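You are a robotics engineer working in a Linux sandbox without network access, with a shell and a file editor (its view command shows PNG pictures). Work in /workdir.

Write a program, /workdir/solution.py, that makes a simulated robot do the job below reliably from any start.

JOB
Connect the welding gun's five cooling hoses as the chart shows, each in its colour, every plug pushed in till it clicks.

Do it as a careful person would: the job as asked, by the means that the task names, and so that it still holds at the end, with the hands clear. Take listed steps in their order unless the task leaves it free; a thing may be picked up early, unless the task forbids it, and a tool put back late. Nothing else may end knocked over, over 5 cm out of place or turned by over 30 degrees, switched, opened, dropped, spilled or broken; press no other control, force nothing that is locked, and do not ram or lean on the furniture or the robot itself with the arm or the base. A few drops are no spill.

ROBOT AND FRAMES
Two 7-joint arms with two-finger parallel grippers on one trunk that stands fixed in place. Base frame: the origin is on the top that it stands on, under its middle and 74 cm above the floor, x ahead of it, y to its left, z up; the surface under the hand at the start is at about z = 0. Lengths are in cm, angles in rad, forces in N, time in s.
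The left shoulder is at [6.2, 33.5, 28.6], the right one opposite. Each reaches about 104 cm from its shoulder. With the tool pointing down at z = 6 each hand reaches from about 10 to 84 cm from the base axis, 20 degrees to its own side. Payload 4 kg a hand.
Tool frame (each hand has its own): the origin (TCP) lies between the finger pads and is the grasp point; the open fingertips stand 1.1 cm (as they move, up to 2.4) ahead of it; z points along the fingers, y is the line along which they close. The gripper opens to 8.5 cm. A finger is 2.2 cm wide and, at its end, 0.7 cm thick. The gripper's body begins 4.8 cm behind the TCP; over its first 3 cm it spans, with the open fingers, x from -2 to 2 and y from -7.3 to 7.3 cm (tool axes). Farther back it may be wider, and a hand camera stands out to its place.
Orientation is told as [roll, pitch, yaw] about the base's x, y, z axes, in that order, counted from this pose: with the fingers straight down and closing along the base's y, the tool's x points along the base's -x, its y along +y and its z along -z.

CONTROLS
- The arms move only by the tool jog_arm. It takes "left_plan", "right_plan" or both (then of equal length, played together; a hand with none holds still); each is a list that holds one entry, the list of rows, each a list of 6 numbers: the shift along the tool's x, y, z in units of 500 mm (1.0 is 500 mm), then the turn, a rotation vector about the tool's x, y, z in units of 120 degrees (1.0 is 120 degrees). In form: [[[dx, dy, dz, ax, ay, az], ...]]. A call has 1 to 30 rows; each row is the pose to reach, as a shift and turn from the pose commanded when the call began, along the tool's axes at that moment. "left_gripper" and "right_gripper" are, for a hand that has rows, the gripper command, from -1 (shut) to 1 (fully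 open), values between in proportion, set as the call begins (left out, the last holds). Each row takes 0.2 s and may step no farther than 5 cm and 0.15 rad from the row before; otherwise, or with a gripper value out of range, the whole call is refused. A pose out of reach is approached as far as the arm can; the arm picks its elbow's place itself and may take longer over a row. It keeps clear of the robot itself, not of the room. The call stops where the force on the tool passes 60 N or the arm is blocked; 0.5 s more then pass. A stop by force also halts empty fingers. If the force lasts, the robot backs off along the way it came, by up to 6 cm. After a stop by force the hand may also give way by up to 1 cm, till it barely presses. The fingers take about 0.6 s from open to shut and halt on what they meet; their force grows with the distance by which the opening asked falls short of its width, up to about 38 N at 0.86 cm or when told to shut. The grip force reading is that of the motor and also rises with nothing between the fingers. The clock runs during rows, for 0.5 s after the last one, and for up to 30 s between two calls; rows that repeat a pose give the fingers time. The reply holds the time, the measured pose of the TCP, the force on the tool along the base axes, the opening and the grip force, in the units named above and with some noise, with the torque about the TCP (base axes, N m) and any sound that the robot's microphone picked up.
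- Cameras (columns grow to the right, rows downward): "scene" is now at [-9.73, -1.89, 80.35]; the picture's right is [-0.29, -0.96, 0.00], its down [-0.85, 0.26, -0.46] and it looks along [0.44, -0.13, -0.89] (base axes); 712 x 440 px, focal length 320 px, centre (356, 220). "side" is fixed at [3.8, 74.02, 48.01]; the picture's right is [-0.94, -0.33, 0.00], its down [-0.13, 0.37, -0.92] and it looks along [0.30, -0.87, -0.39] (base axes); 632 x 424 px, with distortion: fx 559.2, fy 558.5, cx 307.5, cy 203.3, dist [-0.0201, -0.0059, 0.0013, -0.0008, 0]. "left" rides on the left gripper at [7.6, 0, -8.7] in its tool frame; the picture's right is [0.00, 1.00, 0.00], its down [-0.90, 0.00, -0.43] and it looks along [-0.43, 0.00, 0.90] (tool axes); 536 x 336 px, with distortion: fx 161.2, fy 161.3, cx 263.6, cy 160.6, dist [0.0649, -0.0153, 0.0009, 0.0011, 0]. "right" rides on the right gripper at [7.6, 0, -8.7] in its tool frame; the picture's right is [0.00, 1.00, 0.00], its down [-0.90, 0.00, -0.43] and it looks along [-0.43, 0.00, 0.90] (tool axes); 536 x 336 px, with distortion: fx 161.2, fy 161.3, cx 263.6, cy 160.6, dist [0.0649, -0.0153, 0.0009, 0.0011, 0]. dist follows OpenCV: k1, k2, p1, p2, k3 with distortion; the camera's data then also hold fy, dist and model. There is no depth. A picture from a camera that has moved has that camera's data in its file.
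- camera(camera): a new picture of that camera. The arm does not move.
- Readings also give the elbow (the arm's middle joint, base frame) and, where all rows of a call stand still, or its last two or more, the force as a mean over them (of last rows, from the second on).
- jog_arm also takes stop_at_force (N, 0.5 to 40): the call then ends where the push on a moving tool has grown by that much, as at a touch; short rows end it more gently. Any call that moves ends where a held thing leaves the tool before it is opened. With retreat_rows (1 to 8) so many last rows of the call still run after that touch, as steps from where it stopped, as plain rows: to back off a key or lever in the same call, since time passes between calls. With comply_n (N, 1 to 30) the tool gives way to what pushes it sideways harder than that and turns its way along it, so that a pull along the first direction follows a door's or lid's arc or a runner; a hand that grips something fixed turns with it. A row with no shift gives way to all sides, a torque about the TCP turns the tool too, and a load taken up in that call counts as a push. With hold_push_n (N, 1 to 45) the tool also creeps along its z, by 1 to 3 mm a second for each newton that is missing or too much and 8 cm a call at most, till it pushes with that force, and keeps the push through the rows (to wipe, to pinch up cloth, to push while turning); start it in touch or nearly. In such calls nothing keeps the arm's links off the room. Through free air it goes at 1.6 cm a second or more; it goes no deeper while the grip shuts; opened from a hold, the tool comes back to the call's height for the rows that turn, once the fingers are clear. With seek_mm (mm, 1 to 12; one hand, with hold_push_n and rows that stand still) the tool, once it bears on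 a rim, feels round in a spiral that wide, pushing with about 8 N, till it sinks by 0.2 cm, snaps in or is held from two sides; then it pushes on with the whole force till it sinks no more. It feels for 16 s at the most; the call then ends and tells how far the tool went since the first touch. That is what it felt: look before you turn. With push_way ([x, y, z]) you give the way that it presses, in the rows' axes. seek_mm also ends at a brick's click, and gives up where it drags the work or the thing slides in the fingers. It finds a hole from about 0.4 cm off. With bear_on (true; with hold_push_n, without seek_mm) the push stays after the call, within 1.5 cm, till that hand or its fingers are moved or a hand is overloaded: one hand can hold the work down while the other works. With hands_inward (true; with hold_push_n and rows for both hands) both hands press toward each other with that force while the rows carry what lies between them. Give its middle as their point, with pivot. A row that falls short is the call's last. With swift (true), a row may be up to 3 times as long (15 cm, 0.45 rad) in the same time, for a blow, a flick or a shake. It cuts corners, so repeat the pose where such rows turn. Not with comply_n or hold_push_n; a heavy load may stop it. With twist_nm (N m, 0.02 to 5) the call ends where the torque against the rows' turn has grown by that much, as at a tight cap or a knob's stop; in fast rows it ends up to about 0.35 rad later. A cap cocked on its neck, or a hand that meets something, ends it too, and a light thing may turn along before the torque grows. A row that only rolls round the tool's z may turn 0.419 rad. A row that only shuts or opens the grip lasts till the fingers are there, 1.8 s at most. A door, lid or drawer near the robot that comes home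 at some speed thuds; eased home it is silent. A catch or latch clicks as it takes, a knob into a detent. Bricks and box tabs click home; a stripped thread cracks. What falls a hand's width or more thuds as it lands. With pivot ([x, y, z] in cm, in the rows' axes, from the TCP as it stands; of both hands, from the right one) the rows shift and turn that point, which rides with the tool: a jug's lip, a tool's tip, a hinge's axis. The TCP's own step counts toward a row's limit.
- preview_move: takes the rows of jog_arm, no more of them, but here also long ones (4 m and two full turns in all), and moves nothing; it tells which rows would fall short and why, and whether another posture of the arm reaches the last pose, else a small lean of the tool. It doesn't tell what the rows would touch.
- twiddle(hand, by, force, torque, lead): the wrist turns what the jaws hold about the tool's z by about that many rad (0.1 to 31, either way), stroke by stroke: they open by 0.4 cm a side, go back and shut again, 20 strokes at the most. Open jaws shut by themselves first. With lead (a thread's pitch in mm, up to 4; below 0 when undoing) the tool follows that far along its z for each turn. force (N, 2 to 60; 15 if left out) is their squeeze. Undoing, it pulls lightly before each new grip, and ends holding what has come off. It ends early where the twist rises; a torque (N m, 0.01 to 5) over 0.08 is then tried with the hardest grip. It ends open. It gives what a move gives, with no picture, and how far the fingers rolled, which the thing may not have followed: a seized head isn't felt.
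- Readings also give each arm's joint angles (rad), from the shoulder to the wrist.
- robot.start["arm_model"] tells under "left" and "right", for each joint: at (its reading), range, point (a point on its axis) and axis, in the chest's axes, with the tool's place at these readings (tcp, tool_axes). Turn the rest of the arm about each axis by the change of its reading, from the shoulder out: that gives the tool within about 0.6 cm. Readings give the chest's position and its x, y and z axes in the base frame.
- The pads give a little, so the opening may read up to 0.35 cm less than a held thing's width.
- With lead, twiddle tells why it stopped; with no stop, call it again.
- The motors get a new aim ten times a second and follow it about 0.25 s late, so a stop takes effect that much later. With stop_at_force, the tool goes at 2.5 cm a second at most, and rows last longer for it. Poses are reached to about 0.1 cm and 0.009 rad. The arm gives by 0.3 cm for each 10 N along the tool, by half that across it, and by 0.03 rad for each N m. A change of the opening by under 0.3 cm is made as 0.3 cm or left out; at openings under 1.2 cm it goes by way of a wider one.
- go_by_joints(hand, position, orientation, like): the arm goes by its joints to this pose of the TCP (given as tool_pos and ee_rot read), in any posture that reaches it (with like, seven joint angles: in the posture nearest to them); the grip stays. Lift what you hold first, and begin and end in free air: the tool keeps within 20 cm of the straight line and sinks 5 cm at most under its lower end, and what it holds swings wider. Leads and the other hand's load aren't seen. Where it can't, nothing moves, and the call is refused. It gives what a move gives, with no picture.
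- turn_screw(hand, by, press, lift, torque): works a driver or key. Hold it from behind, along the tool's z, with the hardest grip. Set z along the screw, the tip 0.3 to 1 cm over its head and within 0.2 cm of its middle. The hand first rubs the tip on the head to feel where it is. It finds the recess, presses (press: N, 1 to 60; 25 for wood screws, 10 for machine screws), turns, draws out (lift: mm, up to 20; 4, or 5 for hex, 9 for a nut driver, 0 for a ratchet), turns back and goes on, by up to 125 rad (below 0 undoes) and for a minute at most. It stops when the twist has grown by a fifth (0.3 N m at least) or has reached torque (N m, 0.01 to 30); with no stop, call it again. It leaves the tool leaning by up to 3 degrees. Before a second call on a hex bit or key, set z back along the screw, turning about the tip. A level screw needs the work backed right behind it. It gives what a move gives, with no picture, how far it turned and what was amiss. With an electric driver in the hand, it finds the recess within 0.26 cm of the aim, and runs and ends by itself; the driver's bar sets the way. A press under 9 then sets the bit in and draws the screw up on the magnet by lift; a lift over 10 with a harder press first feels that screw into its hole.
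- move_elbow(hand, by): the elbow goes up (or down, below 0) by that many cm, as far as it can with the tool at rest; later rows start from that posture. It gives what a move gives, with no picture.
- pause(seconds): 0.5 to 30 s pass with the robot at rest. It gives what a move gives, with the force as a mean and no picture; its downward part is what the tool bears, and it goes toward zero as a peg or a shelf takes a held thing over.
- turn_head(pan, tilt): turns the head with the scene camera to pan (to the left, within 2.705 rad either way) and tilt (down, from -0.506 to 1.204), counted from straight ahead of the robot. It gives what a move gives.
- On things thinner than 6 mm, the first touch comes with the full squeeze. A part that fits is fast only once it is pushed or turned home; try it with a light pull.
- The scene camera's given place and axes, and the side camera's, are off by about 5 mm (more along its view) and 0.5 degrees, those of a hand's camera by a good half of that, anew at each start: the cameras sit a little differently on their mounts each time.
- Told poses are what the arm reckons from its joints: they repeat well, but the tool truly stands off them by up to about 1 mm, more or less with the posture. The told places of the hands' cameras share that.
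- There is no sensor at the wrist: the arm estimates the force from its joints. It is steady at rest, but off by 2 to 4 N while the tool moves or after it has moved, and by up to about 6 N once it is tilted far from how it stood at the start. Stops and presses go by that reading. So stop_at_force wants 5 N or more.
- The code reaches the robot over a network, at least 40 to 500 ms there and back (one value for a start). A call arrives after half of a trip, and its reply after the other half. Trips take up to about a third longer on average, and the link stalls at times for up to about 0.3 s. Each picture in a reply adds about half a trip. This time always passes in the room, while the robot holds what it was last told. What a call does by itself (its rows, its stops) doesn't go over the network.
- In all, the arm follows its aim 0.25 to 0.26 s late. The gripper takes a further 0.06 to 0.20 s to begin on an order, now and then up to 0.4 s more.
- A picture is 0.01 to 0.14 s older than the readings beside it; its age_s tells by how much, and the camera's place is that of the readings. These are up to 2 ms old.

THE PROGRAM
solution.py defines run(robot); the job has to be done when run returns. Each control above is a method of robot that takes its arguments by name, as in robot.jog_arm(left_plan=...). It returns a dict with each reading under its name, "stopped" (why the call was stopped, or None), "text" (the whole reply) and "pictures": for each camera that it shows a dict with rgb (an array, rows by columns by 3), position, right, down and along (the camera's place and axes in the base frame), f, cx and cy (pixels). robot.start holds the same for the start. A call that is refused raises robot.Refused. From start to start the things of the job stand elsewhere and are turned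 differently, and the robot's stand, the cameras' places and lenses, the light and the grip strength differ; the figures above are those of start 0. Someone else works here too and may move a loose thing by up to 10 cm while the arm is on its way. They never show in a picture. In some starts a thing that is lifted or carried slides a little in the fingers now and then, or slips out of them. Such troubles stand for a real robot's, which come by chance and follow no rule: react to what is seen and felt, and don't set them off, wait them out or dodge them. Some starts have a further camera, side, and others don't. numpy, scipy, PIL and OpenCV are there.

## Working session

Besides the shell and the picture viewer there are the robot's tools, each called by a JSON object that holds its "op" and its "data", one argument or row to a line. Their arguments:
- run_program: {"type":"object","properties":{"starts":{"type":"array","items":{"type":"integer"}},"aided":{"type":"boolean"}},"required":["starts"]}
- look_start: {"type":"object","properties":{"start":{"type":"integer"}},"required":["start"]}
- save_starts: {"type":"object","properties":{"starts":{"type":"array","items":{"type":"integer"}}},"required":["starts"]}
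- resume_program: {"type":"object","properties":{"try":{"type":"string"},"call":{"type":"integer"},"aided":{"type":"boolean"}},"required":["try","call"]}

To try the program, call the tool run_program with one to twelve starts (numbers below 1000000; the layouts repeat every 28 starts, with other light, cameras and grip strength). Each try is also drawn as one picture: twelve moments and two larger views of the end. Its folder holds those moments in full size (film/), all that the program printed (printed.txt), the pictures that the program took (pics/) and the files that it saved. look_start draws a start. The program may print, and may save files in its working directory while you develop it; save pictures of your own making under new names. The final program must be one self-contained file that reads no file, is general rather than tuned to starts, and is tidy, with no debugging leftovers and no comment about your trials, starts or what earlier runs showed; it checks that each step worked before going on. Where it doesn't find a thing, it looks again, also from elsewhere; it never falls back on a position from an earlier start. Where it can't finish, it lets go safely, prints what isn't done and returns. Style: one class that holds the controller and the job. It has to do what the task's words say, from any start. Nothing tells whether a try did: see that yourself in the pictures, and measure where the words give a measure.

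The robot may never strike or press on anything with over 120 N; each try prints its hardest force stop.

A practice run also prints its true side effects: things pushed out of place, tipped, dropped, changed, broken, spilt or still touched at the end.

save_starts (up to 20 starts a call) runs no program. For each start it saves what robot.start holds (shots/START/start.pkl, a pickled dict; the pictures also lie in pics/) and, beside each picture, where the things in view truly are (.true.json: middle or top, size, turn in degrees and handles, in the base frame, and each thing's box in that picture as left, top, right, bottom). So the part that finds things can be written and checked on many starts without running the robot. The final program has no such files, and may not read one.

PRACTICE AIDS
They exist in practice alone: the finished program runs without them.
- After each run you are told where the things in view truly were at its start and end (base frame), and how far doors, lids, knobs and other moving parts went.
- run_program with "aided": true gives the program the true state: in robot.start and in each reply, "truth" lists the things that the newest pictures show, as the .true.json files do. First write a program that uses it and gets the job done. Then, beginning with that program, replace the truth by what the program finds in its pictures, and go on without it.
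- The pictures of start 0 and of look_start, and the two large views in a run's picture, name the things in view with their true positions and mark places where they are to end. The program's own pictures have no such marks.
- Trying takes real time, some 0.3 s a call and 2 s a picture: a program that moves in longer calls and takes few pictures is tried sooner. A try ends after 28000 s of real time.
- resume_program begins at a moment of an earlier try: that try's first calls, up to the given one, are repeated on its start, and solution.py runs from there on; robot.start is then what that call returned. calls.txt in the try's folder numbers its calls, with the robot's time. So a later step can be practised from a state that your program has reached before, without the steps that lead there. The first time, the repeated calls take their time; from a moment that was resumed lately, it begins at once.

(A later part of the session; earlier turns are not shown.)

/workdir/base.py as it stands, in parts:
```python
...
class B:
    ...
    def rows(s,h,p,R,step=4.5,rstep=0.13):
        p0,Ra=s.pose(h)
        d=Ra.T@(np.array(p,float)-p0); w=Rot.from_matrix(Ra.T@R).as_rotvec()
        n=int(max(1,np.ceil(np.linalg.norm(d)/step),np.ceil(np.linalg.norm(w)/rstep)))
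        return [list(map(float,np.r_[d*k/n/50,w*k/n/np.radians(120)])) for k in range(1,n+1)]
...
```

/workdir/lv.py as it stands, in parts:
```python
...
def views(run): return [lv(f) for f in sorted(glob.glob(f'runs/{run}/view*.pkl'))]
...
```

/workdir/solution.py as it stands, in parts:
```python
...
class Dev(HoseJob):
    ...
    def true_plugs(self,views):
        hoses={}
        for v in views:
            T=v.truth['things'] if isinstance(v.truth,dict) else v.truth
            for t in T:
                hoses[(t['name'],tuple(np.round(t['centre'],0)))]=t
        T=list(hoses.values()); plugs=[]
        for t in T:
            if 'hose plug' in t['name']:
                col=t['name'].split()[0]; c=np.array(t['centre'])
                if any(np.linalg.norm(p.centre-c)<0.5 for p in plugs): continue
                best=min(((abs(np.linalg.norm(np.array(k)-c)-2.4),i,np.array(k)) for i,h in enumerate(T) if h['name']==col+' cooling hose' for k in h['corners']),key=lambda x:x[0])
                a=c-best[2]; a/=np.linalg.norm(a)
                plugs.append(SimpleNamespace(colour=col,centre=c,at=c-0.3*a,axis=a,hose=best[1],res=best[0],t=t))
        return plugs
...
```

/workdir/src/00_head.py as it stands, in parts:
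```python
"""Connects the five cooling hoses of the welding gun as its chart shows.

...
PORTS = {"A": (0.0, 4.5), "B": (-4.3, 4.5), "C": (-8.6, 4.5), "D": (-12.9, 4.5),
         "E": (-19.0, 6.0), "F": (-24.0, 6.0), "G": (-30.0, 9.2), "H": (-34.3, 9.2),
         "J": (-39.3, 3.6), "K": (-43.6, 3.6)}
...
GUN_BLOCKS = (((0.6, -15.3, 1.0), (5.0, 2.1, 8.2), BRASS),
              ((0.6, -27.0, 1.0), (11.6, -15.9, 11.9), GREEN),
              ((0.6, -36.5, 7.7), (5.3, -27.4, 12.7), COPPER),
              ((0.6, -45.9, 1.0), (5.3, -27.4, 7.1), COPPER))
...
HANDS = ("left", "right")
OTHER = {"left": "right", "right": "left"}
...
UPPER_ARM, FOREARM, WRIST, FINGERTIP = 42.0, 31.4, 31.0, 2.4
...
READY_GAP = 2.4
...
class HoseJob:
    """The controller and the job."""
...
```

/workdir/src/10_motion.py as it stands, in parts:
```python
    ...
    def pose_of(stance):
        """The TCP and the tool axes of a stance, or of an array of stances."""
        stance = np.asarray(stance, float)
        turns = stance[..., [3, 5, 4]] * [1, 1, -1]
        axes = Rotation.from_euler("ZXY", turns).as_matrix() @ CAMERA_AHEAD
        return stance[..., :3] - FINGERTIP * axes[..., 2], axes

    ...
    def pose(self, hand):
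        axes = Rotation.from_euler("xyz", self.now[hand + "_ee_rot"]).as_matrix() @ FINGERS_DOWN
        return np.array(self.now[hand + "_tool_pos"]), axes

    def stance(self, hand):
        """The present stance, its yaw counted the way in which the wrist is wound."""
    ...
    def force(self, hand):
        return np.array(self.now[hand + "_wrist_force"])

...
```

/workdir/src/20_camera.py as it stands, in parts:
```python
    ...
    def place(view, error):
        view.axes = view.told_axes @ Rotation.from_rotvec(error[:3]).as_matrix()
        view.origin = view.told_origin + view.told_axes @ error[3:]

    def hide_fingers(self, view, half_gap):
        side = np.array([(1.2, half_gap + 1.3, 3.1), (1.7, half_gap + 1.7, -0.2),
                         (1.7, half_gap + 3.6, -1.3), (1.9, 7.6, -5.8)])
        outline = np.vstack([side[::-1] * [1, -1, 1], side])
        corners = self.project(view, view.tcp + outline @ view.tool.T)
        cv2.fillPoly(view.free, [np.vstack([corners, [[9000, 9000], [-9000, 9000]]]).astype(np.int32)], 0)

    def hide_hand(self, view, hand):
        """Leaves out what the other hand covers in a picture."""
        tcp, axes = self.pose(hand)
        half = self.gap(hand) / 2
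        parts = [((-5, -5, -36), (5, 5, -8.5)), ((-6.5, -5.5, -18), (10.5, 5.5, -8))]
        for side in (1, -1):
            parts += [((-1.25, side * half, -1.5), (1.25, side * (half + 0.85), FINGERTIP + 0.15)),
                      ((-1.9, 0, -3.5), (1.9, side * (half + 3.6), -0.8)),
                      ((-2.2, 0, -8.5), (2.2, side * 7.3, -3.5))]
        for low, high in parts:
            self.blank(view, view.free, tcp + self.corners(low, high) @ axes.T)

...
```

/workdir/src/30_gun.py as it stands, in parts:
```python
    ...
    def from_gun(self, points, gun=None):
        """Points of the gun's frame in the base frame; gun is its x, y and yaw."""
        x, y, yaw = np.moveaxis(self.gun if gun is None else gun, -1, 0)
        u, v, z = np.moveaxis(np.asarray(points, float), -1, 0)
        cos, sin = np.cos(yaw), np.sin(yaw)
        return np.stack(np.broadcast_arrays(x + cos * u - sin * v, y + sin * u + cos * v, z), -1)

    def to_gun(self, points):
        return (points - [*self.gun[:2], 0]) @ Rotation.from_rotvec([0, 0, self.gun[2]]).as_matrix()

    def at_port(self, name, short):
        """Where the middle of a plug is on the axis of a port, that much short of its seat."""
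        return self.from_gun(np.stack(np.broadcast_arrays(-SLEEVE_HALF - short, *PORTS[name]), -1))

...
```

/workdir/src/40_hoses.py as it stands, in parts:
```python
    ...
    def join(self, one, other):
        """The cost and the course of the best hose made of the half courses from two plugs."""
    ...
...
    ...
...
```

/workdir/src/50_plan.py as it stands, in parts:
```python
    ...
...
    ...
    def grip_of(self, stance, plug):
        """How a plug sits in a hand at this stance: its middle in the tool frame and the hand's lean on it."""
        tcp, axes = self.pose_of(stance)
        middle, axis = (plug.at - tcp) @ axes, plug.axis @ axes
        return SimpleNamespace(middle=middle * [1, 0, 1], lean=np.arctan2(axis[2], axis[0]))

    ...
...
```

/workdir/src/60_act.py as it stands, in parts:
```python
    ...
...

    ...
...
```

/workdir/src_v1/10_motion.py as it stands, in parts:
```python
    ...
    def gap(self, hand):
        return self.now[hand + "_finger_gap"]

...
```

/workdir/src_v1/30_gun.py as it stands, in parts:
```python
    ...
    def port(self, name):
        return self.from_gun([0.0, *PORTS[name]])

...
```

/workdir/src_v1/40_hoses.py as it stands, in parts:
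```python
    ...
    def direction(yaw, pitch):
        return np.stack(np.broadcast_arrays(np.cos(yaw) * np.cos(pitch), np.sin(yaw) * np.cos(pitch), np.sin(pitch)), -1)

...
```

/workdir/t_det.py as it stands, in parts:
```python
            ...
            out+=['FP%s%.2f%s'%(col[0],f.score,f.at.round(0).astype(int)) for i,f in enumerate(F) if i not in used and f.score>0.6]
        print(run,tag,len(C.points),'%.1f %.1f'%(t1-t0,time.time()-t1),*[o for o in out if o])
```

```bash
        halves = [self.courses(plug) for plug in ends]
        complete = [{left, right} for _, left, right in CHART]
        trust = 40 if sum(bool(plug.port) for plug in ends) > 2 else 8
        gains, routes = {}, {}
        for pair in itertools.combinations(range(len(ends)), 2):
            cost, routes[pair] = self.join(*(halves[end] for end in pair))
            gains[pair] = 50 - cost + sum(10 if ends[end].port else 30 * (ends[end].score - 1) for end in pair)
            gains[pair] += trust * ({ends[end].port for end in pair} in complete)
        choices = [pairs for size in range(count + 1) for pairs in itertools.combinations(gains, size)
                   if len(set(sum(pairs, ()))) == 2 * size]
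        for plug, half in zip(ends, halves):
            plug.course = half.paths[half.cost.argmin()]
        for pair in max(choices, key=lambda pairs: sum(gains[pair] for pair in pairs)):
            one, other = (ends[end] for end in pair)
            one.mate, one.course, other.mate, other.course = other, routes[pair], one, routes[pair][::-1]
        kept = [plug for plug in ends if plug.mate or plug.port]
        lone = [plug for plug in ends if not (plug.mate or plug.port) and plug.score > 0.8]
        return (kept + lone)[:2 * count]

    def outline(self, plug):
        """A plug and its hose as balls: x, y, z, radius."""
        along = np.array([2.6, 1.9, 1.0, 0.5, 0.0, -0.5, -1.0, -1.8])
        radii = np.where(np.abs(along) < SLEEVE_HALF, SLEEVE_RADIUS, HOSE_RADIUS)
        marks = np.arange(len(plug.course))
        hose = [np.interp(np.arange(0, marks[-1], 0.34), marks, values) for values in plug.course.T]
        return np.vstack([np.column_stack([plug.at + along[:, None] * plug.axis, radii]),
                          np.column_stack([*hose, np.full_like(hose[0], HOSE_RADIUS)])])

    def read_survey(self):
        """Finds the plugs, the hoses and all that is in the fingers' way in the survey's pictures."""
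        self.seated = {name: plug for name in PORTS if (plug := self.plug_in_port(name))}
        self.clicked &= {name for name, plug in self.seated.items() if plug.short < 0.35}
        points, colours = self.cloud(self.views, self.bench_grid(0.4, np.arange(0.8, 11.5, 0.4)), 0.6)
        self.plugs = []
        for number, colour in enumerate(COLOURS):
            count = list(PORT_COLOUR.values()).count(colour)
            ends = [plug for plug in self.seated.values() if plug.colour == colour]
            if len(ends) < count and (colours == number).any():
                ends += self.loose_plugs(points[colours == number], colour, count - len(ends))
            self.plugs += self.pair_up(ends, count // 2)
        lying = self.cloud(self.views, self.bench_grid(0.25, HOSE_RADIUS), 0.8)[0]
        self.obstacles = np.vstack([np.column_stack([lying, np.full(len(lying), 0.2)]), *map(self.outline, self.plugs)])

    def survey(self, again):
        """Looks the bench over; again adds pictures from other places to those of the last survey."""
        self.views = self.views[-8:] if again else []
        for outlooks in SURVEY:
            change = self.chance.uniform((-4, -6, -7, -0.2, -0.1), (4, 6, -2, 0.2, 0.1)) * again
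            self.views += self.look_from(outlooks + change)
        for hand in HANDS:
            self.raise_elbow(hand)
        self.read_survey()

E
cat > src/50_plan.py <<'E'
    # ---------------------------------------------------------------- planning

    def hand_balls(self, stances):
        """The hand at these stances as balls: their centres and their radii."""
        half = READY_GAP / 2
        side = [(x, half + 0.45, z, 0.45) for x in (-0.7, 0.7) for z in (2.0, 1.2, 0.2, -0.9)]
        side += [(0, half + 1.5, -2.6, 1.5), (0, 1.5, -6.5, 2.0), (6.0, 3.5, -16.0, 2.0)]
        side += [(x, y, z, 1.1) for x in (-0.8, 0.8) for y, z in ((half / 2 + 4.0, -4.6), (half / 4 + 5.5, -7.0))]
        middle = [(0, 0, -12.5, 4.1), (0, 0, -18, 4.7), (0, 0, -25, 4.7), (0, 0, -WRIST, 5.0),
                  (8, 0, -10, 2.3), (-4.7, 0, -10.2, 2.0)]
        balls = np.array(side + [(x, -y, z, r) for x, y, z, r in side] + middle)
        tcp, axes = self.pose_of(np.atleast_2d(stances))
        return tcp[:, None] + np.einsum("sij,bj->sbi", axes, balls[:, :3]), balls[:, 3]

    @staticmethod
    def box_distance(points, *boxes):
        """The distance of points from the nearest of some boxes, below zero inside."""
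        distance = np.inf
        for low, high, *_ in boxes:
            outside = np.maximum(np.subtract(low, points), points - high)
            inside = np.minimum(outside.max(-1), 0)
            distance = np.minimum(distance, np.linalg.norm(np.maximum(outside, 0), axis=-1) + inside)
        return distance

    def gun_distance(self, points):
        return self.box_distance(self.to_gun(points), *GUN_BLOCKS, *GUN_FITTINGS)

    def room_distance(self, points):
        bench = self.box_distance(self.to_gun(points), *GUN_BLOCKS, *GUN_FITTINGS, *BENCH)
        return np.minimum(bench, self.box_distance(points, *STAND))

    def clearance(self, stances, balls=np.zeros((0, 4))):
        """How far the hand at each stance stays from the room and from some balls."""
        centres, radii = self.hand_balls(stances)
        apart = cdist(centres.reshape(-1, 3), balls[:, :3]) - balls[:, 3]
        apart = apart.min(1, initial=np.inf).reshape(centres.shape[:2])
        return (np.minimum(self.room_distance(centres), apart) - radii).min(1)

    def pinches(self, hand, at, axis, lean, roll, deepest=0.6):
        """The stances that pinch round things at these places, as deep as the table lets them."""
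        pitch, facing = np.arcsin(axis[..., 2]), self.heading(at - self.shoulder[hand])
        yaw = self.heading(axis) + np.arcsin(np.clip(np.tan(pitch) * np.tan(roll), -1, 1))
        turns = np.broadcast_arrays(facing + self.wrap(yaw - facing), lean + pitch, roll)
        stances = np.stack([*np.broadcast_arrays(*np.moveaxis(at, -1, 0), turns[0])[:3], *turns], -1).reshape(-1, 6)
        lean, roll = stances[:, 4], stances[:, 5]
        corner = 1.1 * np.abs(np.sin(lean)) + (READY_GAP / 2 + 0.4) * np.abs(np.sin(roll))
        depth = (np.maximum(stances[:, 2], HOSE_RADIUS) - 0.1 - corner) / (np.cos(lean) * np.cos(roll))
        return self.backed(stances, -np.minimum(depth, deepest))

    def stance_cost(self, hand, stances):
        """How awkward it is to come down to each stance; infinite without the reach or the room for it."""
        raised = self.backed(stances, HOVER)
        reach = np.minimum(self.reach_margin(hand, stances), self.reach_margin(hand, raised))
        room = np.minimum(self.clearance(stances), self.clearance(raised))
        cost = 0.4 * np.maximum(5 - reach, 0) + 2 * np.maximum(1.2 - room, 0) + 8 * np.abs(stances[:, 5])
        cost += 0.06 * np.maximum(-SIDE[hand] * stances[:, 1], 0)
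        cost += 12 * (cdist(stances[:, :2], self.bad_spots) < 1.3).sum(1)
        return np.where((reach > 0.5) & (room > 0.3), cost, np.inf)

    def foreign(self, plug):
        """The obstacles near a plug, without the plug itself and its stretch of hose."""
        own = self.outline(plug)[:56]
        near = self.obstacles[np.linalg.norm(self.obstacles[:, :3] - plug.at, axis=1) < 32]
        return near[(cdist(near[:, :3], own[:, :3]) - own[:, 3]).min(1, initial=np.inf) > 0.25]

    def clutter_cost(self, stances, balls):
        """How badly the open fingers would meet these balls on their way down to each stance."""
        tcp, axes = self.pose_of(stances)
        balls = balls[cdist(balls[:, :3], stances[:, :3]).min(1) < 13]
        local = (balls[:, :3] - tcp[:, None]) @ axes
        wide = READY_GAP / 2 + 0.72
        tips, knuckles = ((self.box_distance(local, box) - balls[:, 3]).min(1, initial=np.inf) for box in
                          (((-1.1, -wide, -30), (1.1, wide, FINGERTIP)), ((-1.9, -5, -30), (1.9, 5, -2))))
        return 4 * np.maximum(0.4 - tips, 0) + 40 * np.clip(-0.05 - tips, 0, 0.6) + np.clip(0.5 - knuckles, 0, 2)

    def grip_of(self, stance, plug):
        """How a plug sits in a hand at this stance: its middle in the tool frame and the hand's lean on it."""
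        tcp, axes = self.pose_of(stance)
        middle, axis = (plug.at - tcp) @ axes, plug.axis @ axes
        return SimpleNamespace(middle=middle * [1, 0, 1], lean=np.arctan2(axis[2], axis[0]))

    def port_stance(self, name, grip, roll, short):
        """The stance that holds a plug on the axis of a port, that much short of its seat."""
        stance = np.array([0, 0, 0, self.gun[2], grip.lean, roll])
        tcp, axes = self.pose_of(stance)
        stance[:3] = self.at_port(name, short) - tcp - axes @ grip.middle
        return stance

    def port_roll(self, hand, name, grip):
        """The best roll of the hand at a port and its cost, which is infinite if none will do."""
        rolls = np.linspace(-0.5, 0.5, 11)
        stances = np.array([self.port_stance(name, grip, roll, short) for short in (0, 4) for roll in rolls])
        stubs = [(*self.at_port(other, short), SLEEVE_RADIUS)
                 for other in self.seated if other != name for short in range(-1, 4)]
        room = self.clearance(stances, np.reshape(stubs, (-1, 4))).reshape(2, -1).min(0)
        reach = self.reach_margin(hand, stances).reshape(2, -1).min(0)
        cost = 4 * np.abs(rolls) + 0.4 * np.maximum(5 - reach, 0) + 3 * np.maximum(0.7 - room, 0)
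        cost += 0.06 * max(-SIDE[hand] * stances[0, 1], 0) + 3 * self.bad_ports.count((hand, name))
        cost[(room < 0.1) | (reach < 0.5)] = np.inf
        return rolls[cost.argmin()], cost.min()

    def plan_connection(self, plug, name, hands=HANDS):
        """The cheapest way to take a plug by its sleeve and bring it to a port."""
        plans, balls = [], self.foreign(plug)
        rolls = np.linspace(-0.12, 0.12, 3) if plug.at[2] < 2 else np.linspace(-0.5, 0.5, 11)
        for hand, lean, behind in itertools.product(hands, LEANS, (0.3, 0.05, 0.7)):
            stances = self.pinches(hand, plug.at - behind * plug.axis, plug.axis, lean, rolls)
            cost = self.stance_cost(hand, stances) + self.clutter_cost(stances, balls)
            cost += 4 * abs(lean - 0.25) + 4 * abs(behind - 0.3)
            stance, total = stances[cost.argmin()], cost.min()
            if total < np.inf:
                total += self.port_roll(hand, name, self.grip_of(stance, plug))[1]
            plans.append(SimpleNamespace(hand=hand, stance=stance, plug=plug, port=name, cost=total, spot=None))
        return min(plans, key=lambda plan: plan.cost)

    def plan_spot(self, hand, stance, plug, name):
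        """Where a hand that took an end of a hose at this stance should lay it down, and at what cost."""
        shifts = np.stack(np.meshgrid(*[np.arange(-14.0, 15, 2)] * 2, 0), -1).reshape(-1, 3)
        lever = (plug.at - plug.course[:16][-1]) * [1, 1, 0]
        turn = 1.3 * self.wrap(self.heading(lever + shifts) - self.heading(lever))
        at = (plug.at + shifts) * [1, 1, 0] + [0, 0, SLEEVE_RADIUS]
        axis = self.direction(self.heading(plug.axis) + turn, 0)
        lean = stance[4] - np.clip(np.arcsin(plug.axis[2]) * np.cos(stance[3] - self.heading(plug.axis)), -0.4, 0.4)
        spots = np.zeros((len(at), 6)) + [0, 0, 0, stance[3], lean, 0]
        spots[:, :3] = at + Rotation.from_rotvec(np.outer(turn, [0, 0, 1])).apply(stance[:3] - plug.at)
        spots[:, 2], spots[:, 3] = 0.4 + 1.1 * abs(np.sin(lean)), stance[3] + turn
        takes = []
        for taker, slant in itertools.product(HANDS, LEANS):
            grip = SimpleNamespace(middle=np.array([0.3, 0, 2.0]), lean=slant)
            takes.append(self.stance_cost(taker, self.pinches(taker, at, axis, slant, 0))
                         + self.port_roll(taker, name, grip)[1] + 4 * abs(slant - 0.25))
        cost = self.stance_cost(hand, spots) + np.minimum(np.min(takes, axis=0), 20)
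        balls = self.foreign(plug)
        for points, room, weight in ((at, 3.6, 4), (at + 2.5 * axis, 1.5, 2), (spots, 2.2, 2)):
            apart = (cdist(points[:, :2], balls[:, :2]) - balls[:, 3]).min(1, initial=np.inf)
            cost += weight * np.maximum(room - apart, 0)
        stretch = np.linalg.norm(lever + shifts, axis=1) - np.linalg.norm(lever)
        cost += 0.15 * np.linalg.norm(shifts, axis=1) + 0.3 * np.maximum(-stretch, 0) + 1.5 * np.abs(turn)
        cost += 0.05 * np.linalg.norm(at - self.at_port(name, 17), axis=1)
        cost += 5 * np.maximum(1.5 - self.room_distance(at + NIPPLE_TIP * axis), 0)
        if plug.mate and plug.mate.port:
            cost += 3 * np.maximum(self.strain(plug, at, axis) - max(self.strain(plug, plug.at, plug.axis), 0), 0)
        return spots[cost.argmin()], cost.min()

    def strain(self, plug, at, axis):
        """By how much a plug at such a pose would be too far from the port that holds its other end."""
        span = at + (FERRULE_END - 3) * axis - self.at_port(plug.mate.port, 3 - FERRULE_END)
        return np.linalg.norm(span, axis=-1) - (HOSE_LENGTH[plug.colour] - 9)

    def plan_shift(self, plug, name):
        """The cheapest way to pinch an awkward plug, or the hose behind it, and lay it in a better place."""
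        course = plug.course[:1 if plug.port else 13]
        at = np.vstack([plug.at, (course[1:] + course[:-1]) / 2])
        axis = np.vstack([plug.axis, self.unit(course[:-1] - course[1:])]) * [1, 1, 0]
        leans, facing = np.linspace(-0.6, 0.6, 5)[:, None, None], np.array([1, -1])[:, None, None]
        number = np.arange(len(leans) * 2 * len(at)) % len(at)
        plans, balls = [], self.foreign(plug)
        for hand in HANDS:
            stances = self.pinches(hand, at, facing * self.unit(axis), leans, 0, deepest=1.2)
            cost = self.stance_cost(hand, stances) + self.clutter_cost(stances, balls)
            cost += 0.45 * number + 3 * np.abs(stances[:, 4] - 0.05)
            best = cost.argmin()
            spot, total = self.plan_spot(hand, stances[best], plug, name)
            plans.append(SimpleNamespace(hand=hand, stance=stances[best], plug=plug, port=name, spot=spot,
                                         width=2 * (HOSE_RADIUS if number[best] else SLEEVE_RADIUS),
                                         cost=cost[best] + 0.4 * total))
        return min(plans, key=lambda plan: plan.cost)

    def wishes(self):
        """For one unfinished hose after another: its ends with the ports that they belong in."""
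        for colour, *names in sorted(CHART, key=lambda row: not self.seated.keys() & row[1:]):
            there = [self.seated[name] for name in names if name in self.seated]
            twin = [row[2] for row in CHART if row[0] == colour and not self.seated.keys() & row[1:]]
            loose = [plug for plug in self.plugs if plug.colour == colour and not plug.port]
            for plug in there:
                if plug.port not in self.clicked:
                    yield [(plug, plug.port)]
            if len(there) == 2 and twin and all(plug.mate in loose for plug in there):
                yield [(there[1], twin[0])]
            elif len(there) == 1 and there[0].mate in loose:
                yield [(there[0].mate, names[there[0].port == names[0]])]
            elif not there:
                hoses = [(plug, plug.mate) for plug in loose if plug.mate in loose and plug.at[1] > plug.mate.at[1]]
                for hose in sorted(hoses, key=lambda hose: -hose[0].course[:, 0].mean()):
                    yield list(zip(hose, names))
                for plug in loose:
                    if not plug.mate:
                        yield [(plug, names[int(plug.axis[1] < 0)])]

    def next_plan(self):
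        for wishes in self.wishes():
            plans = [self.plan_connection(plug, name) for plug, name in wishes]
            for plan in plans:
                plan.cost -= 2 * (plan.port in "EH" and len(plans) > 1)
            best = min(plans, key=lambda plan: plan.cost)
            if best.cost > 12:
                shift = min((self.plan_shift(plug, name) for plug, name in wishes), key=lambda plan: plan.cost)
                best = shift if shift.cost + 6 < best.cost else best
            if best.cost < np.inf:
                return best
        return None

    def watching(self, hand, at, slope):
        """The best stance for the other hand to look down at a held plug from the side, or None."""
        other = OTHER[hand]
        side = SIDE[other]
        ahead, away, rise, lean, roll = np.reshape(np.meshgrid(
            (-5, 0, 5), (14, 17, 20, 24), (9, 12, 15, 18), (-0.3, 0, 0.3, 0.6), (0.1, 0.35, 0.6)), (5, -1))
        offset = np.column_stack([ahead, side * away, rise])
        stances = self.looking_from(at + offset, np.column_stack([0 * lean + self.gun[2], lean, -side * roll]))
        forward, across, down = np.einsum("si,sij->js", -offset, self.pose_of(stances)[1])
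        depth = 0.9 * down - 0.43 * forward
        row, column = (-0.9 * forward - 0.43 * down) / depth, np.abs(across) / depth
        centres, radii = self.hand_balls(self.stance(hand))
        room = self.clearance(stances, np.column_stack([centres[0], radii]))
        reach = self.reach_margin(other, stances)
        cost = 0.25 * np.linalg.norm(offset, axis=1) + 0.15 * np.abs(ahead) + 2 * np.abs(lean - 0.2)
        cost += 8 * np.abs(np.arctan2(rise, away) + side * self.stance(hand)[5] - slope)
        cost += 0.4 * np.maximum(4 - reach, 0) + np.maximum(4 - room, 0) + np.maximum(11.5 - stances[:, 2], 0)
        cost[(depth < 5) | (row < -0.7) | (row > 0.25) | (column > 1.15) | (room < 2) | (reach < 0.5)] = np.inf
        return stances[cost.argmin()] if cost.min() < np.inf else None

E
cat > src/60_act.py <<'E'
    # ----------------------------------------------------------------- actions

    def make_room(self, hand, stances):
        """Takes the other hand aside, out of the way of these stances."""
        other = OTHER[hand]
        centres, radii = self.hand_balls(stances)
        aside = SIDE[other] * max((SIDE[other] * centres[..., 1] + radii).max() + 15, 30)
        self.travel({other: np.array([self.gun[0] - 13, max(aside, self.gun[1] - 70), 22, 0, 0, 0])})

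    def approach(self, plan, goal):
        """Brings the open fingers over what they are to take."""
        over = self.backed(plan.stance, HOVER)
        self.make_room(plan.hand, [plan.stance, over, goal])
        if not self.travel({plan.hand: over}, READY_GAP):
            raise Trouble(f"the {plan.hand} hand did not get over the plug")

    def aim_again(self, plan):
        """Looks at the plug from close by and plans the grip anew."""
        if plan.plug.port:
            return plan
        view = self.look(plan.hand)
        plug = self.fit_plug([view], plan.plug, step=0.15, firm=(0.3, 0.3, 12, 0.3, 30))
        if plug.score < min(0.6, plan.plug.score - 0.2) or np.linalg.norm(plug.at - plan.plug.at) > 0.8:
            raise Trouble("the plug is not where it was seen")
        plan.plug.at, plan.plug.axis = plug.at, plug.axis
        again = self.plan_connection(plan.plug, plan.port, [plan.hand])
        if again.cost > plan.cost + 6:
            raise Trouble("there is no room for the fingers")
        return again

    def grasp(self, plan, width):
        """Comes down and shuts the fingers on something that wide."""
        hand = plan.hand
        self.move(hand, [self.backed(plan.stance, distance) for distance in (HOVER - 1, 2.0)], step=2.0)
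        self.glide({hand: [plan.stance]}, step=0.7, stop_at_force=8)
        stance = self.stance(hand)
        if np.linalg.norm(stance[:3] - plan.stance[:3]) > 0.35:
            raise Trouble("something is in the way of the fingers")
        self.set_gap(hand, 0)
        self.check_hold(hand, width)
        self.held = SimpleNamespace(hand=hand, stance=stance, plug=plan.plug, port=plan.port)
        self.clicked.discard(plan.plug.port)
        if self.gun_distance(plan.plug.at + NIPPLE_TIP * plan.plug.axis) < 0.8 and plan.plug.at[2] > 2.5:
            self.move(hand, [stance - np.r_[2.5 * plan.plug.axis, 0, 0, 0]], step=0.4)
        self.move(hand, [self.stance(hand) + [0, 0, 2.5, 0, 0, 0]], step=1.3)
        self.check_hold(hand, width)

    def check_hold(self, hand, width):
        if not -0.3 < self.gap(hand) - width < 0.15:
            raise Trouble("the fingers do not hold what they should")

    def release(self, hand):
        """Opens the fingers and draws them back."""
        self.held = None
        if self.gap(hand) < READY_GAP - 0.2:
            self.set_gap(hand, READY_GAP)
        back = self.backed(self.stance(hand), 5.0)
        if back[2] < TRAVEL_HEIGHT + 4:
            self.glide({hand: self.eased(hand, [back, np.r_[back[:2], max(back[2], TRAVEL_HEIGHT), back[3:]]])}, 3.0)

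    def carry(self, goal):
        """Takes the held plug to a stance, over the loose hoses and round the front of the loops."""
        hand, plug = self.held.hand, self.held.plug
        here = self.stance(hand)
        (start, first, _), (end, last, _) = self.to_gun(np.array([here[:3], goal[:3]]))
        crossing = any(min(first, last) < PORTS[name][0] < max(first, last) for name in self.seated if name != plug.port)
        front = -19.0 if crossing else -8.0
        way = []
        for depth, side, share in ((min(start, -8.0), first, 0.1), (min(start, front), first, 0.3),
                                   (min(end, front), last, 1.0)):
            turns = here[3:] + share * (goal[3:] - here[3:])
            at = self.from_gun([depth, side, max(CARRY_HEIGHT, goal[2])])
            if plug.mate and plug.mate.port:
                excess = max(self.strain(plug, at, self.direction(turns[0], 0)), 0)
                at -= 1.1 * excess * self.unit((at - self.at_port(plug.mate.port, 5)) * [1, 1, 0])
            way.append(np.r_[at, turns])
        self.move(hand, self.eased(hand, way + [goal]), step=3.0)

    def put_down(self, spot):
        hand = self.held.hand
        self.move(hand, self.eased(hand, [spot + [0, 0, 2.5, 0, 0, 0]]), step=2.0)
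        self.glide({hand: [spot]}, step=0.7, stop_at_force=8)
        self.release(hand)

    def measure_grip(self, grip):
        """How the plug sits in the fingers now, as the other hand's camera sees it."""
        hand, colour = self.held.hand, self.held.plug.colour
        tcp, axes = self.pose(hand)
        views = []
        for slope in (0.75, 0.5):
            stance = self.watching(hand, tcp + axes @ grip.middle, slope)
            if stance is not None and self.glide({OTHER[hand]: self.eased(OTHER[hand], [stance])}):
                views.append(self.look(OTHER[hand]))
        self.check_hold(hand, 2 * SLEEVE_RADIUS)
        if not views:
            return grip
        forward, down, lean = np.reshape(np.meshgrid(*np.linspace(-1, 1, 9) * [[1.0], [0.7], [0.55]]), (3, -1))
        at = tcp + (grip.middle + np.column_stack([forward, 0 * down, down])) @ axes.T
        axis = self.direction(0, grip.lean + lean) @ axes.T
        best = (self.plug_score(views, colour, at, axis) - 0.1 * (forward ** 2 + down ** 2 + lean ** 2)).argmax()
        plug = self.fit_plug(views, self.plug(colour, at[best], axis[best]), 0.12, (0.3, 60, 0.3, 200, 1), axes)
        return self.grip_of(self.stance(hand), plug) if plug.score > 0.4 else grip

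    def nudge(self, hand, shift, turn=np.zeros(3)):
        """A slow small move from the pose last commanded, given in the base frame.  Tells what was heard."""
        count = int(np.linalg.norm(shift) / 0.3) + 1
        row = (np.array([shift, turn]) @ self.pose(hand)[1]).ravel()
        return self.jog({hand: np.outer(np.arange(1, count + 1) / count, row)}).get("heard") or ""

    def push(self, name, grip):
        """Pushes the plug into the port.  Tells whether it went in; if not, it is drawn back."""
        hand = self.held.hand
        inward = self.direction(self.gun[2], 0)
        rest, straight = self.force(hand), self.pose(hand)[1]
        gone, turned, load = np.zeros((3, 3))
        for step, stuck in ((1.5, 1.45), (1.0, 1.05), *[(0.4, 1.0)] * 6):
            shift = step * inward + 0.03 * (load - (load @ inward) * inward)
            turn = Rotation.from_matrix(straight @ self.pose(hand)[1].T).as_rotvec()
            heard = self.nudge(hand, shift, turn)
            gone, turned, load = gone + shift, turned + turn, self.force(hand) - rest
            tcp, axes = self.pose(hand)
            short = (self.at_port(name, 0) - tcp - axes @ grip.middle) @ inward
            if "snap" in heard or short > stuck or load @ inward < -32 or self.now["stopped"]:
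                break
        if "snap" not in heard and short > 0.8:
            self.nudge(hand, -gone, -turned)
            return False
        eased = self.nudge(hand, (0.05 * (load @ inward) - gone @ inward) * inward + 0 * gone
                           + (gone @ inward) * inward - (gone - (gone @ inward) * inward), -turned)
        if "snap" in heard + eased and "pop" not in eased:
            self.clicked.add(name)
        return True

    def insert(self, name, grip):
        """Measures the grip before the port and feels for the way in.  Tells whether the plug is in."""
        hand = self.held.hand
        grip = self.measure_grip(grip)
        roll, cost = self.port_roll(hand, name, grip)
        if cost == np.inf or grip.middle[2] > FINGERTIP + 0.3:
            raise Trouble("the plug has slid too far in the fingers")
        self.move(hand, [self.port_stance(name, grip, roll, 3.8)], step=2.0)
        for side, up, lean in PROBES:
            tip = grip.middle + NIPPLE_TIP * self.direction(0, grip.lean)
            guess = SimpleNamespace(middle=tip - NIPPLE_TIP * self.direction(0, grip.lean + lean), lean=grip.lean + lean)
            aim = self.port_stance(name, guess, roll, 2.2) + [0, side, up, 0, 0, 0]
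            for _ in range(2):
                self.move(hand, [aim], step=0.8)
            self.check_hold(hand, 2 * SLEEVE_RADIUS)
            if self.push(name, guess):
                return True
        self.move(hand, [self.port_stance(name, grip, roll, 3.8)], step=0.8)
        return False

    def connect(self, plan):
        hand, name = plan.hand, plan.port
        self.approach(plan, self.port_stance(name, self.grip_of(plan.stance, plan.plug), 0, 4))
        plan = self.aim_again(plan)
        self.grasp(plan, 2 * SLEEVE_RADIUS)
        grip = self.grip_of(self.held.stance, plan.plug)
        stage = self.port_stance(name, grip, self.port_roll(hand, name, grip)[0], 8)
        stage[2] = CARRY_HEIGHT
        self.carry(stage)
        if not self.insert(name, grip):
            self.move(hand, self.eased(hand, [stage]), step=2.0)
            if not self.insert(name, grip):
                self.bad_ports.append((hand, name))
                raise Trouble(f"the plug did not enter port {name}")
        self.release(hand)

    def shift(self, plan):
        self.approach(plan, plan.spot)
        self.grasp(plan, plan.width)
        self.put_down(plan.spot)

    def let_go(self, hand):
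        """After a trouble: lays down what the hand still holds, and opens it."""
        try:
            if self.held and self.gap(hand) > 0.4:
                spot = self.plan_spot(hand, self.held.stance, self.held.plug, self.held.port)[0]
                self.make_room(hand, [self.stance(hand), spot])
                if np.linalg.norm(self.stance(hand)[:3] - spot[:3]) > 8:
                    self.carry(spot + [0, 0, CARRY_HEIGHT, 0, 0, 0])
                self.put_down(spot)
        except Trouble as trouble:
            print(trouble)
        self.release(hand)

    def attempt(self, plan):
        try:
            self.connect(plan) if plan.spot is None else self.shift(plan)
        except Trouble as trouble:
            print(f"Port {plan.port}: {trouble}.")
            if not self.held:
                self.bad_spots = np.vstack([self.bad_spots, plan.stance[:2]])
            self.let_go(plan.hand)
        self.make_room(plan.hand, [self.stance(plan.hand)])

    def missing(self):
        """The connections that the last survey does not show as made."""
        return [f"{left}-{right}" for _, left, right in CHART
                if not {left, right} <= self.clicked or self.seated[left].mate is not self.seated[right]]

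    def run(self):
        self.find_gun()
        self.measure_gun()
        idle = 0
        for _ in range(ROUNDS):
            self.survey(again=idle > 0)
            if not self.missing() or idle == 3:
                break
            plan = self.next_plan()
            idle = 0 if plan else idle + 1
            if plan:
                self.attempt(plan)
        print("Not done:", self.missing())
E
```

```text
(no output)
```

```bash
cd /workdir; python - <<'E'
def rep(p,a,b):
    s=open(p).read(); assert s.count(a)==1,(p,a,s.count(a)); open(p,'w').write(s.replace(a,b))
s=open('src/60_act.py').read()
a=s.index("    def push(self"); b=s.index("    def insert(")
s=s[:a]+'''    def push(self, name, grip):
        """Pushes the plug into the port.  Tells whether it went in; if not, it is drawn back."""
        hand = self.held.hand
        inward = self.direction(self.gun[2], 0)
        rest, straight = self.force(hand), self.pose(hand)[1]
        gone, turned, load = np.zeros((3, 3))
        heard = ""
        for step, stuck in ((1.5, 1.45), (1.0, 1.05), *[(0.4, 1.0)] * 6):
            shift = step * inward + 0.03 * (load - (load @ inward) * inward)
            turn = Rotation.from_matrix(straight @ self.pose(hand)[1].T).as_rotvec()
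            heard += self.nudge(hand, shift, turn)
            gone, turned, load = gone + shift, turned + turn, self.force(hand) - rest
            tcp, axes = self.pose(hand)
            short = (self.at_port(name, 0) - tcp - axes @ grip.middle) @ inward
            if "snap" in heard or short > stuck or load @ inward < -32 or self.now["stopped"]:
                break
        if "snap" not in heard and short > 0.8:
            self.nudge(hand, -gone, -turned)
            return False
        for _ in range(2):
            heard += self.nudge(hand, 0.035 * (self.force(hand) - rest), -turned / 2)
        if "snap" in heard and "pop" not in heard:
            self.clicked.add(name)
        return True

'''+s[b:]
open('src/60_act.py','w').write(s)
rep('src/50_plan.py','''        local = (balls[:, :3] - tcp[:, None]) @ axes
        wide = READY_GAP / 2 + 0.72
        tips, knuckles = ((self.box_distance(local, box) - balls[:, 3]).min(1, initial=np.inf) for box in
                          (((-1.1, -wide, -30), (1.1, wide, FINGERTIP)), ((-1.9, -5, -30), (1.9, 5, -2))))
''','''        local = (balls[:, :3] - tcp[:, None]) @ axes
        local[..., :2] = np.abs(local[..., :2])
        tips, knuckles = ((self.box_distance(local, *boxes) - balls[:, 3]).min(1, initial=np.inf)
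                          for boxes in (FINGER_PATH, KNUCKLE_PATH))
''')
rep('src/00_head.py','''LEANS =''','''# What one half of the open hand sweeps on its way down, as boxes in the tool frame.
FINGER_PATH = (((-1.1, 1.0, -30), (1.1, 1.92, FINGERTIP)), ((-1.1, -1.92, -30), (1.1, 1.92, -0.3)))
KNUCKLE_PATH = (((-1.9, -5, -30), (1.9, 5, -2)),)
LEANS =''')
rep('src/50_plan.py',"np.arctan2(rise, away) + side * self.stance(hand)[5]","np.arctan2(rise, away) - side * self.stance(hand)[5]")
rep('src/50_plan.py',"elif len(there) == 1 and there[0].mate in loose:","elif len(there) == 1 and there[0].mate:")
rep('src/20_camera.py',"((-1.9, 0, -3.5), (1.9, side * (half + 3.6), -0.8)),","((-1.5, 0, -3.5), (1.5, side * (half + 3.0), -1.6)),")
# plugs compare by identity
rep('src/40_hoses.py','''    @staticmethod
    def plug(colour, at, axis, score=0.0):
        return SimpleNamespace(colour=colour, at=at, axis=axis, score=score, port=None, mate=None, course=None)
''','''    @staticmethod
    def plug(colour, at, axis, score=0.0):
        return SimpleNamespace(colour=colour, at=at, axis=axis, score=score, port=None, mate=None, course=None)
''')
rep('src/50_plan.py',"all(plug.mate in loose for plug in there)","all(plug.mate and not plug.mate.port for plug in there)")
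rep('src/50_plan.py',"hoses = [(plug, plug.mate) for plug in loose if plug.mate in loose and plug.at[1] > plug.mate.at[1]]","hoses = [(plug, plug.mate) for plug in loose\n                         if plug.mate and not plug.mate.port and plug.at[1] > plug.mate.at[1]]")
E
cat > dev1.py <<'E'

import pickle, time
np.set_printoptions(precision=2,suppress=True,linewidth=200)
def L(*a): print(*a,file=LOG)
def things(v): return (v.truth['things'] if isinstance(v.truth,dict) else v.truth) if getattr(v,'truth',None) else []
def true_plugs(views):
    H={}
    for v in views:
        for t in things(v): H[(t['name'],tuple(np.round(t['centre'],0)))]=t
    T=list(H.values()); plugs=[]
    for t in T:
        if 'hose plug' in t['name']:
            col=t['name'].split()[0]; c=np.array(t['centre'])
            if any(np.linalg.norm(p.centre-c)<0.5 for p in plugs): continue
            ks=[(abs(np.linalg.norm(np.array(k)-c)-2.4),i,np.array(k)) for i,h in enumerate(T) if h['name']==col+' cooling hose' for k in h['corners']]
            if not ks: continue
            best=min(ks,key=lambda x:x[0]); a=c-best[2]; a/=np.linalg.norm(a)
            plugs.append(SimpleNamespace(colour=col,centre=c,at=c-0.4*a,axis=a,hose=best[1]))
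    return plugs
class Dev(HoseJob):
    npic=0; nsurvey=0; tag=''
    def jog(self, rows, gaps=None, **o):
        r=super().jog(rows,gaps,**o)
        extra=[l[:160] for l in r['text'].split('\n') if not l.startswith(('left_','right_','chest','head','time_s','left joints','right joints'))]
        for h in rows:
            L(f"  {r['time_s']:.1f} {h[0]} n={len(rows[h])} st",np.round(self.stance(h),2).tolist(),'F',r[h+'_wrist_force'],'gap',r[h+'_finger_gap'],'q',np.round(r[h+'_joint angles'],1).tolist(),o or '',*extra)
        return r
    def glide(self,ways,*a,**o):
        ok=super().glide(ways,*a,**o)
        if not ok: L('GLIDE FAILED',{h:np.round(w[-1],2).tolist() for h,w in ways.items()})
        return ok
    def raise_elbow(self,hand):
        t=self.now['time_s']; q=self.now[hand+'_joint angles']; super().raise_elbow(hand)
        if self.now['time_s']!=t: L('elbow',hand,q,'->',self.now[hand+'_joint angles'],round(self.now['time_s']-t,1),self.now['stopped'])
    def unwind(self,hand):
        L('UNWIND',hand); super().unwind(hand); L(self.now['text'][:600])
    def look(self,camera):
        orig=self.robot.camera; box={}
        def cam(camera):
            box['r']=orig(camera=camera); return box['r']
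        real=self.robot
        self.robot=SimpleNamespace(camera=cam)
        try: v=super().look(camera)
        finally: self.robot=real
        v.truth=box['r'].get('truth'); v.time=self.now['time_s']; v.n=self.npic; self.npic+=1
        d={k:x for k,x in vars(v).items() if k not in('rgb','free')}; d['gun']=self.gun; d['tag']=self.tag; d['clicked']=set(self.clicked)
        d['now']={k:x for k,x in self.now.items() if k.startswith(('left_','right_'))}; d['grey']=dict(self.grey)
        if camera in HANDS: d['gap']=self.gap(camera)
        d['rgb']=cv2.imencode('.png',v.rgb.astype(np.uint8))[1]
        pickle.dump(d,open(f'view{v.n:03d}.pkl','wb')); self.lastview=v
        return v
    def survey(self,again):
        self.tag=f'survey{self.nsurvey}'; self.nsurvey+=1
        super().survey(again); T=true_plugs(self.views); out=[]
        for p in self.plugs:
            p.true=min((t for t in T if t.colour==p.colour),key=lambda t:np.linalg.norm(t.at-p.at),default=None)
        for p in self.plugs:
            e=np.linalg.norm(p.true.at-p.at) if p.true else 0
            flag=('!%.1f'%e if e>0.45 else '')+('' if p.mate else '!lone')+('!pair' if p.mate and p.true and p.true.hose!=p.mate.true.hose else '')
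            out.append((p.port+('' if p.port in self.clicked else '(%.2f)'%p.short) if p.port else '%s%.2f%s'%(p.colour[0],p.score,self.to_gun(p.at).round(1).tolist()))+flag)
        out+=['!MISS %s%s'%(t.colour[0],self.to_gun(t.at).round(1).tolist()) for t in T if not any(p.true is t for p in self.plugs)]
        L(f"== {self.tag} t={self.now['time_s']:.0f} view{self.views[0].n}",*out); LOG.flush()
    def attempt(self,plan):
        self.tag=('connect' if plan.spot is None else 'shift')+plan.port
        L('PLAN',self.tag,plan.hand,self.to_gun(plan.stance[:3]),plan.stance[3:],'cost %.1f'%plan.cost,'' if plan.spot is None else ('spot',self.to_gun(plan.spot[:3]),plan.spot[3:]))
        super().attempt(plan)
    def let_go(self,hand):
        import sys; L('TROUBLE',sys.exc_info()[1]); self.look(hand); super().let_go(hand)
    def aim_again(self,plan):
        at=plan.plug.at; a=super().aim_again(plan); T=true_plugs([self.lastview])
        t=min(T,key=lambda t:np.linalg.norm(t.at-at),default=None)
        L('aim view',self.lastview.n,'moved',a.plug.at-at,'err',a.plug.at-t.at if t else '','cost %.1f'%a.cost); return a
    def measure_grip(self,grip):
        hand=self.held.hand; v=self.look(hand); g=super().measure_grip(grip); T=true_plugs([v,self.lastview])
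        t=min(T,key=lambda t:np.linalg.norm(t.at-v.tcp),default=None); tg=self.grip_of(self.stance(hand),t) if t else g
        L('grip view',v.n,'prior',grip.middle[::2],'%.3f'%grip.lean,'seen',g.middle[::2],'%.3f'%g.lean,'true',tg.middle[::2],'%.3f'%tg.lean,'SAME' if g is grip else ''); return g
    def push(self,name,grip):
        ok=super().push(name,grip); L('push',name,ok,name in self.clicked); return ok
LOG=open('log.txt','w')
def run(robot):
    try: Dev(robot).run()
    finally: LOG.flush()
E
cat > off.py <<'E'
import glob,sys
from lv import *
src=''.join(open(f).read() for f in sorted(glob.glob('src/*.py')))
G={}; exec(compile(src,'all','exec'),G); globals().update({k:v for k,v in G.items() if not k.startswith('__')})
import pickle
np.set_printoptions(precision=2,suppress=True,linewidth=200)
class FakeRobot: start=pickle.load(open('shots/0/start.pkl','rb'))
def job(): return HoseJob(FakeRobot())
def prep(J,v):
    v.free=np.ones(v.rgb.shape[:2],np.float32)
    if getattr(v,'grey',None): J.grey.update(v.grey)
    if v.camera in HANDS:
        o,a=v.origin,v.axes; J.place(v,np.zeros(6)); J.hide_fingers(v,v.gap/2); v.origin,v.axes=o,a
        if hasattr(v,'now'): J.now.update(v.now); J.hide_hand(v,OTHER[v.camera])
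    return v
def true_plugs(views):
    H={}
    for v in views:
        for t in v.things: H[(t['name'],tuple(np.round(t['centre'],0)))]=t
    T=list(H.values()); plugs=[]
    for t in T:
        if 'hose plug' in t['name']:
            col=t['name'].split()[0]; c=np.array(t['centre'])
            if any(np.linalg.norm(p.centre-c)<0.5 for p in plugs): continue
            ks=[(abs(np.linalg.norm(np.array(k)-c)-2.4),i,np.array(k)) for i,h in enumerate(T) if h['name']==col+' cooling hose' for k in h['corners']]
            if not ks: continue
            best=min(ks,key=lambda x:x[0])
            a=c-best[2]; a/=np.linalg.norm(a)
            plugs.append(SimpleNamespace(colour=col,centre=c,at=c-0.4*a,axis=a,hose=best[1],res=best[0],t=t))
    return plugs
def surveys(run):
    S={}
    for v in views(run):
        if v.tag.startswith('survey'): S.setdefault(v.tag,[]).append(v)
    return S
def load(J,V):
    J.gun=V[0].gun; J.views=[prep(J,v) for v in V]; J.clicked=set(getattr(V[0],'clicked',PORTS)); J.read_survey()
def report(J):
    T=true_plugs(J.views); out=[]
    for p in J.plugs: p.true=min((t for t in T if t.colour==p.colour),key=lambda t:np.linalg.norm(t.at-p.at),default=None)
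    for p in J.plugs:
        e=np.linalg.norm(p.true.at-p.at) if p.true else 0
        flag=('!%.1f%s'%(e,J.to_gun(p.at).round(1)) if e>0.45 else '')+('' if p.mate else '!lone')+('!pair' if p.mate and p.true and p.true.hose!=p.mate.true.hose else '')
        out.append((p.port+('' if p.port in J.clicked else '(%.2f)'%p.short) if p.port else '%s%.2f'%(p.colour[0],p.score))+flag)
    return ' '.join(out+['!MISS %s%s'%(t.colour[0],J.to_gun(t.at).round(1)) for t in T if not any(p.true is t for p in J.plugs)])
def top(J,plan=None,S=10):
    im=np.full((S*48,S*90,3),60,np.uint8); col={'red':(0,0,255),'blue':(255,120,0),'yellow':(0,220,220)}
    px=lambda p:tuple(np.int32((np.array([18,6])-J.to_gun(np.asarray(p)[:3])[[1,0]])*S).tolist())
    for lo,hi,*_ in GUN_BLOCKS: cv2.rectangle(im,px(J.from_gun(lo)),px(J.from_gun(hi)),(120,120,120),-1)
    for b in J.obstacles[J.obstacles[:,3]==0.2]: cv2.circle(im,px(b),2,(170,170,170),-1)
    B=[(b,p.colour) for p in J.plugs for b in J.outline(p)]
    for b,c in sorted(B,key=lambda x:x[0][2]): cv2.circle(im,px(b),int(b[3]*S*0.8),tuple(np.clip(np.array(col[c])*0.7+min(b[2],9)*16,0,255).tolist()),-1)
    for t in true_plugs(J.views): cv2.line(im,px(t.at),px(t.at+3*t.axis),(255,255,255),1)
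    if plan:
        for st,c in ((plan.stance,(0,255,0)),(plan.spot,(255,0,255))):
            if st is None: continue
            tcp,ax=J.pose_of(st)
            for s in(1,-1): cv2.polylines(im,[np.array([px(tcp+ax@[x,s*y,2.4]) for x,y in((-1.1,1.2),(1.1,1.2),(1.1,1.9),(-1.1,1.9))])],True,c,1)
        cv2.putText(im,'%s %s %.1f'%(plan.port,plan.hand,plan.cost),(5,S*47),0,0.6,(0,255,0),1)
    return im
E
cat > t_plan.py <<'E'
from off import *
import time
ims=[]
for run in sys.argv[1:]:
    only=None
    if ':' in run: run,only=run.split(':'); only=only.split(',')
    for tag,V in surveys(run).items():
        if only and tag[6:] not in only: continue
        J=job(); t0=time.time(); load(J,V); t1=time.time(); plan=J.next_plan()
        print(run,tag,'%.1f %.1f'%(t1-t0,time.time()-t1),report(J),'|',plan and (plan.port,plan.hand,'shift' if plan.spot is not None else '',plan.stance[3:],round(float(plan.cost),1)))
        im=top(J,plan); cv2.putText(im,run+tag,(300,470),0,0.6,(255,255,255),1); ims.append(im)
ims=ims[:6]
if len(ims)%2: ims.append(0*ims[0])
cv2.imwrite('v/a.png',np.vstack([np.hstack(ims[i:i+2]) for i in range(0,len(ims),2)]))
E
python t_plan.py 009_start0:0,1,3,5 009_start6:0,5 009_start3 009_start2
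```

```text
009_start0 survey0 6.0 1.1 r0.96 r0.96 r0.95 r0.95 b0.97 b0.96 b0.96 b0.95 y0.94 y0.93 | ('F', 'left', 'shift', array([-1.43,  0.6 ,  0.  ]), 11.4)
009_start0 survey1 6.0 0.6 r0.96 r0.96 r0.95 r0.94 b0.96 b0.96 b0.95 b0.95 F y0.91 | ('G', 'right', 'shift', array([1.95, 0.6 , 0.  ]), 7.5)
009_start0 survey3 5.8 0.6 r0.97 r0.94 r0.95!0.5[-33.5   5.9   1.2] r0.90 C b0.96 b0.96 b0.84 F y0.91 | ('G', 'right', 'shift', array([0.86, 0.  , 0.  ]), 7.9)
009_start0 survey5 5.2 0.6 r0.97 r0.96 r0.94 r0.91 C D b0.92 b0.87 F y0.91 | ('G', 'right', 'shift', array([1.25, 0.  , 0.  ]), 7.7)
009_start6 survey0 5.7 0.1 r0.97 r0.95 r0.95 r0.94 b0.97 b0.96 b0.94 b0.86!0.5[-28.3 -42.6   1.3] y0.98 y0.95 | ('F', 'left', '', array([1.71, 0.31, 0.  ]), 0.5)
009_start6 survey5 5.0 0.1 r0.97 r0.95 r0.93 r0.93 C D E b0.83 F y0.96 | ('G', 'right', '', array([2.96, 0.35, 0.  ]), 1.5)
009_start3 survey0 6.0 0.2 r0.96 r0.95 r0.95 r0.94 b0.98 b0.97 b0.95 b0.95 y0.95 y0.95 | ('G', 'right', '', array([-1.61,  0.29,  0.12]), 1.2)
009_start3 survey1 5.3 0.6 r0.96 r0.96 r0.95 r0.94 b0.98 b0.96 b0.95 b0.90 F y0.93 | ('G', 'right', 'shift', array([-1.12,  0.  ,  0.  ]), 4.0)
009_start3 survey2 4.6 0.2 r0.96 r0.95 r0.95 r0.94 b0.98 b0.96 b0.95 b0.94 F G | ('D', 'left', '', array([1.53, 0.3 , 0.  ]), 0.2)
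009_start3 survey3 4.3 0.1 r0.96 r0.95 r0.95 r0.94 C b0.96 b0.95 b0.94 F G | ('E', 'right', '', array([-1.2 ,  0.28,  0.  ]), 0.2)
009_start3 survey4 4.5 0.2 r0.96 r0.95 r0.94 r0.94 C E b0.97 b0.78 F G | ('J', 'left', '', array([-1.68,  0.29,  0.  ]), 3.8)
009_start2 survey0 5.4 0.1 r0.95 r0.95 r0.94 r0.93 b0.96 b0.96 b0.96 b0.92 y0.94 y0.95 | ('F', 'right', '', array([1.93, 0.13, 0.  ]), 0.4)
009_start2 survey1 5.3 0.1 r0.95!pair r0.94!pair b0.97 b0.96 b0.95 b0.91 F y0.76!5.9[-10.7 -42.1   1.2] !MISS r[-12.8 -54.    0.8] !MISS r[ -7.1 -54.3   0.8] | ('G', 'right', '', array([-1.03, -0.01,  0.  ]), 3.1)
```

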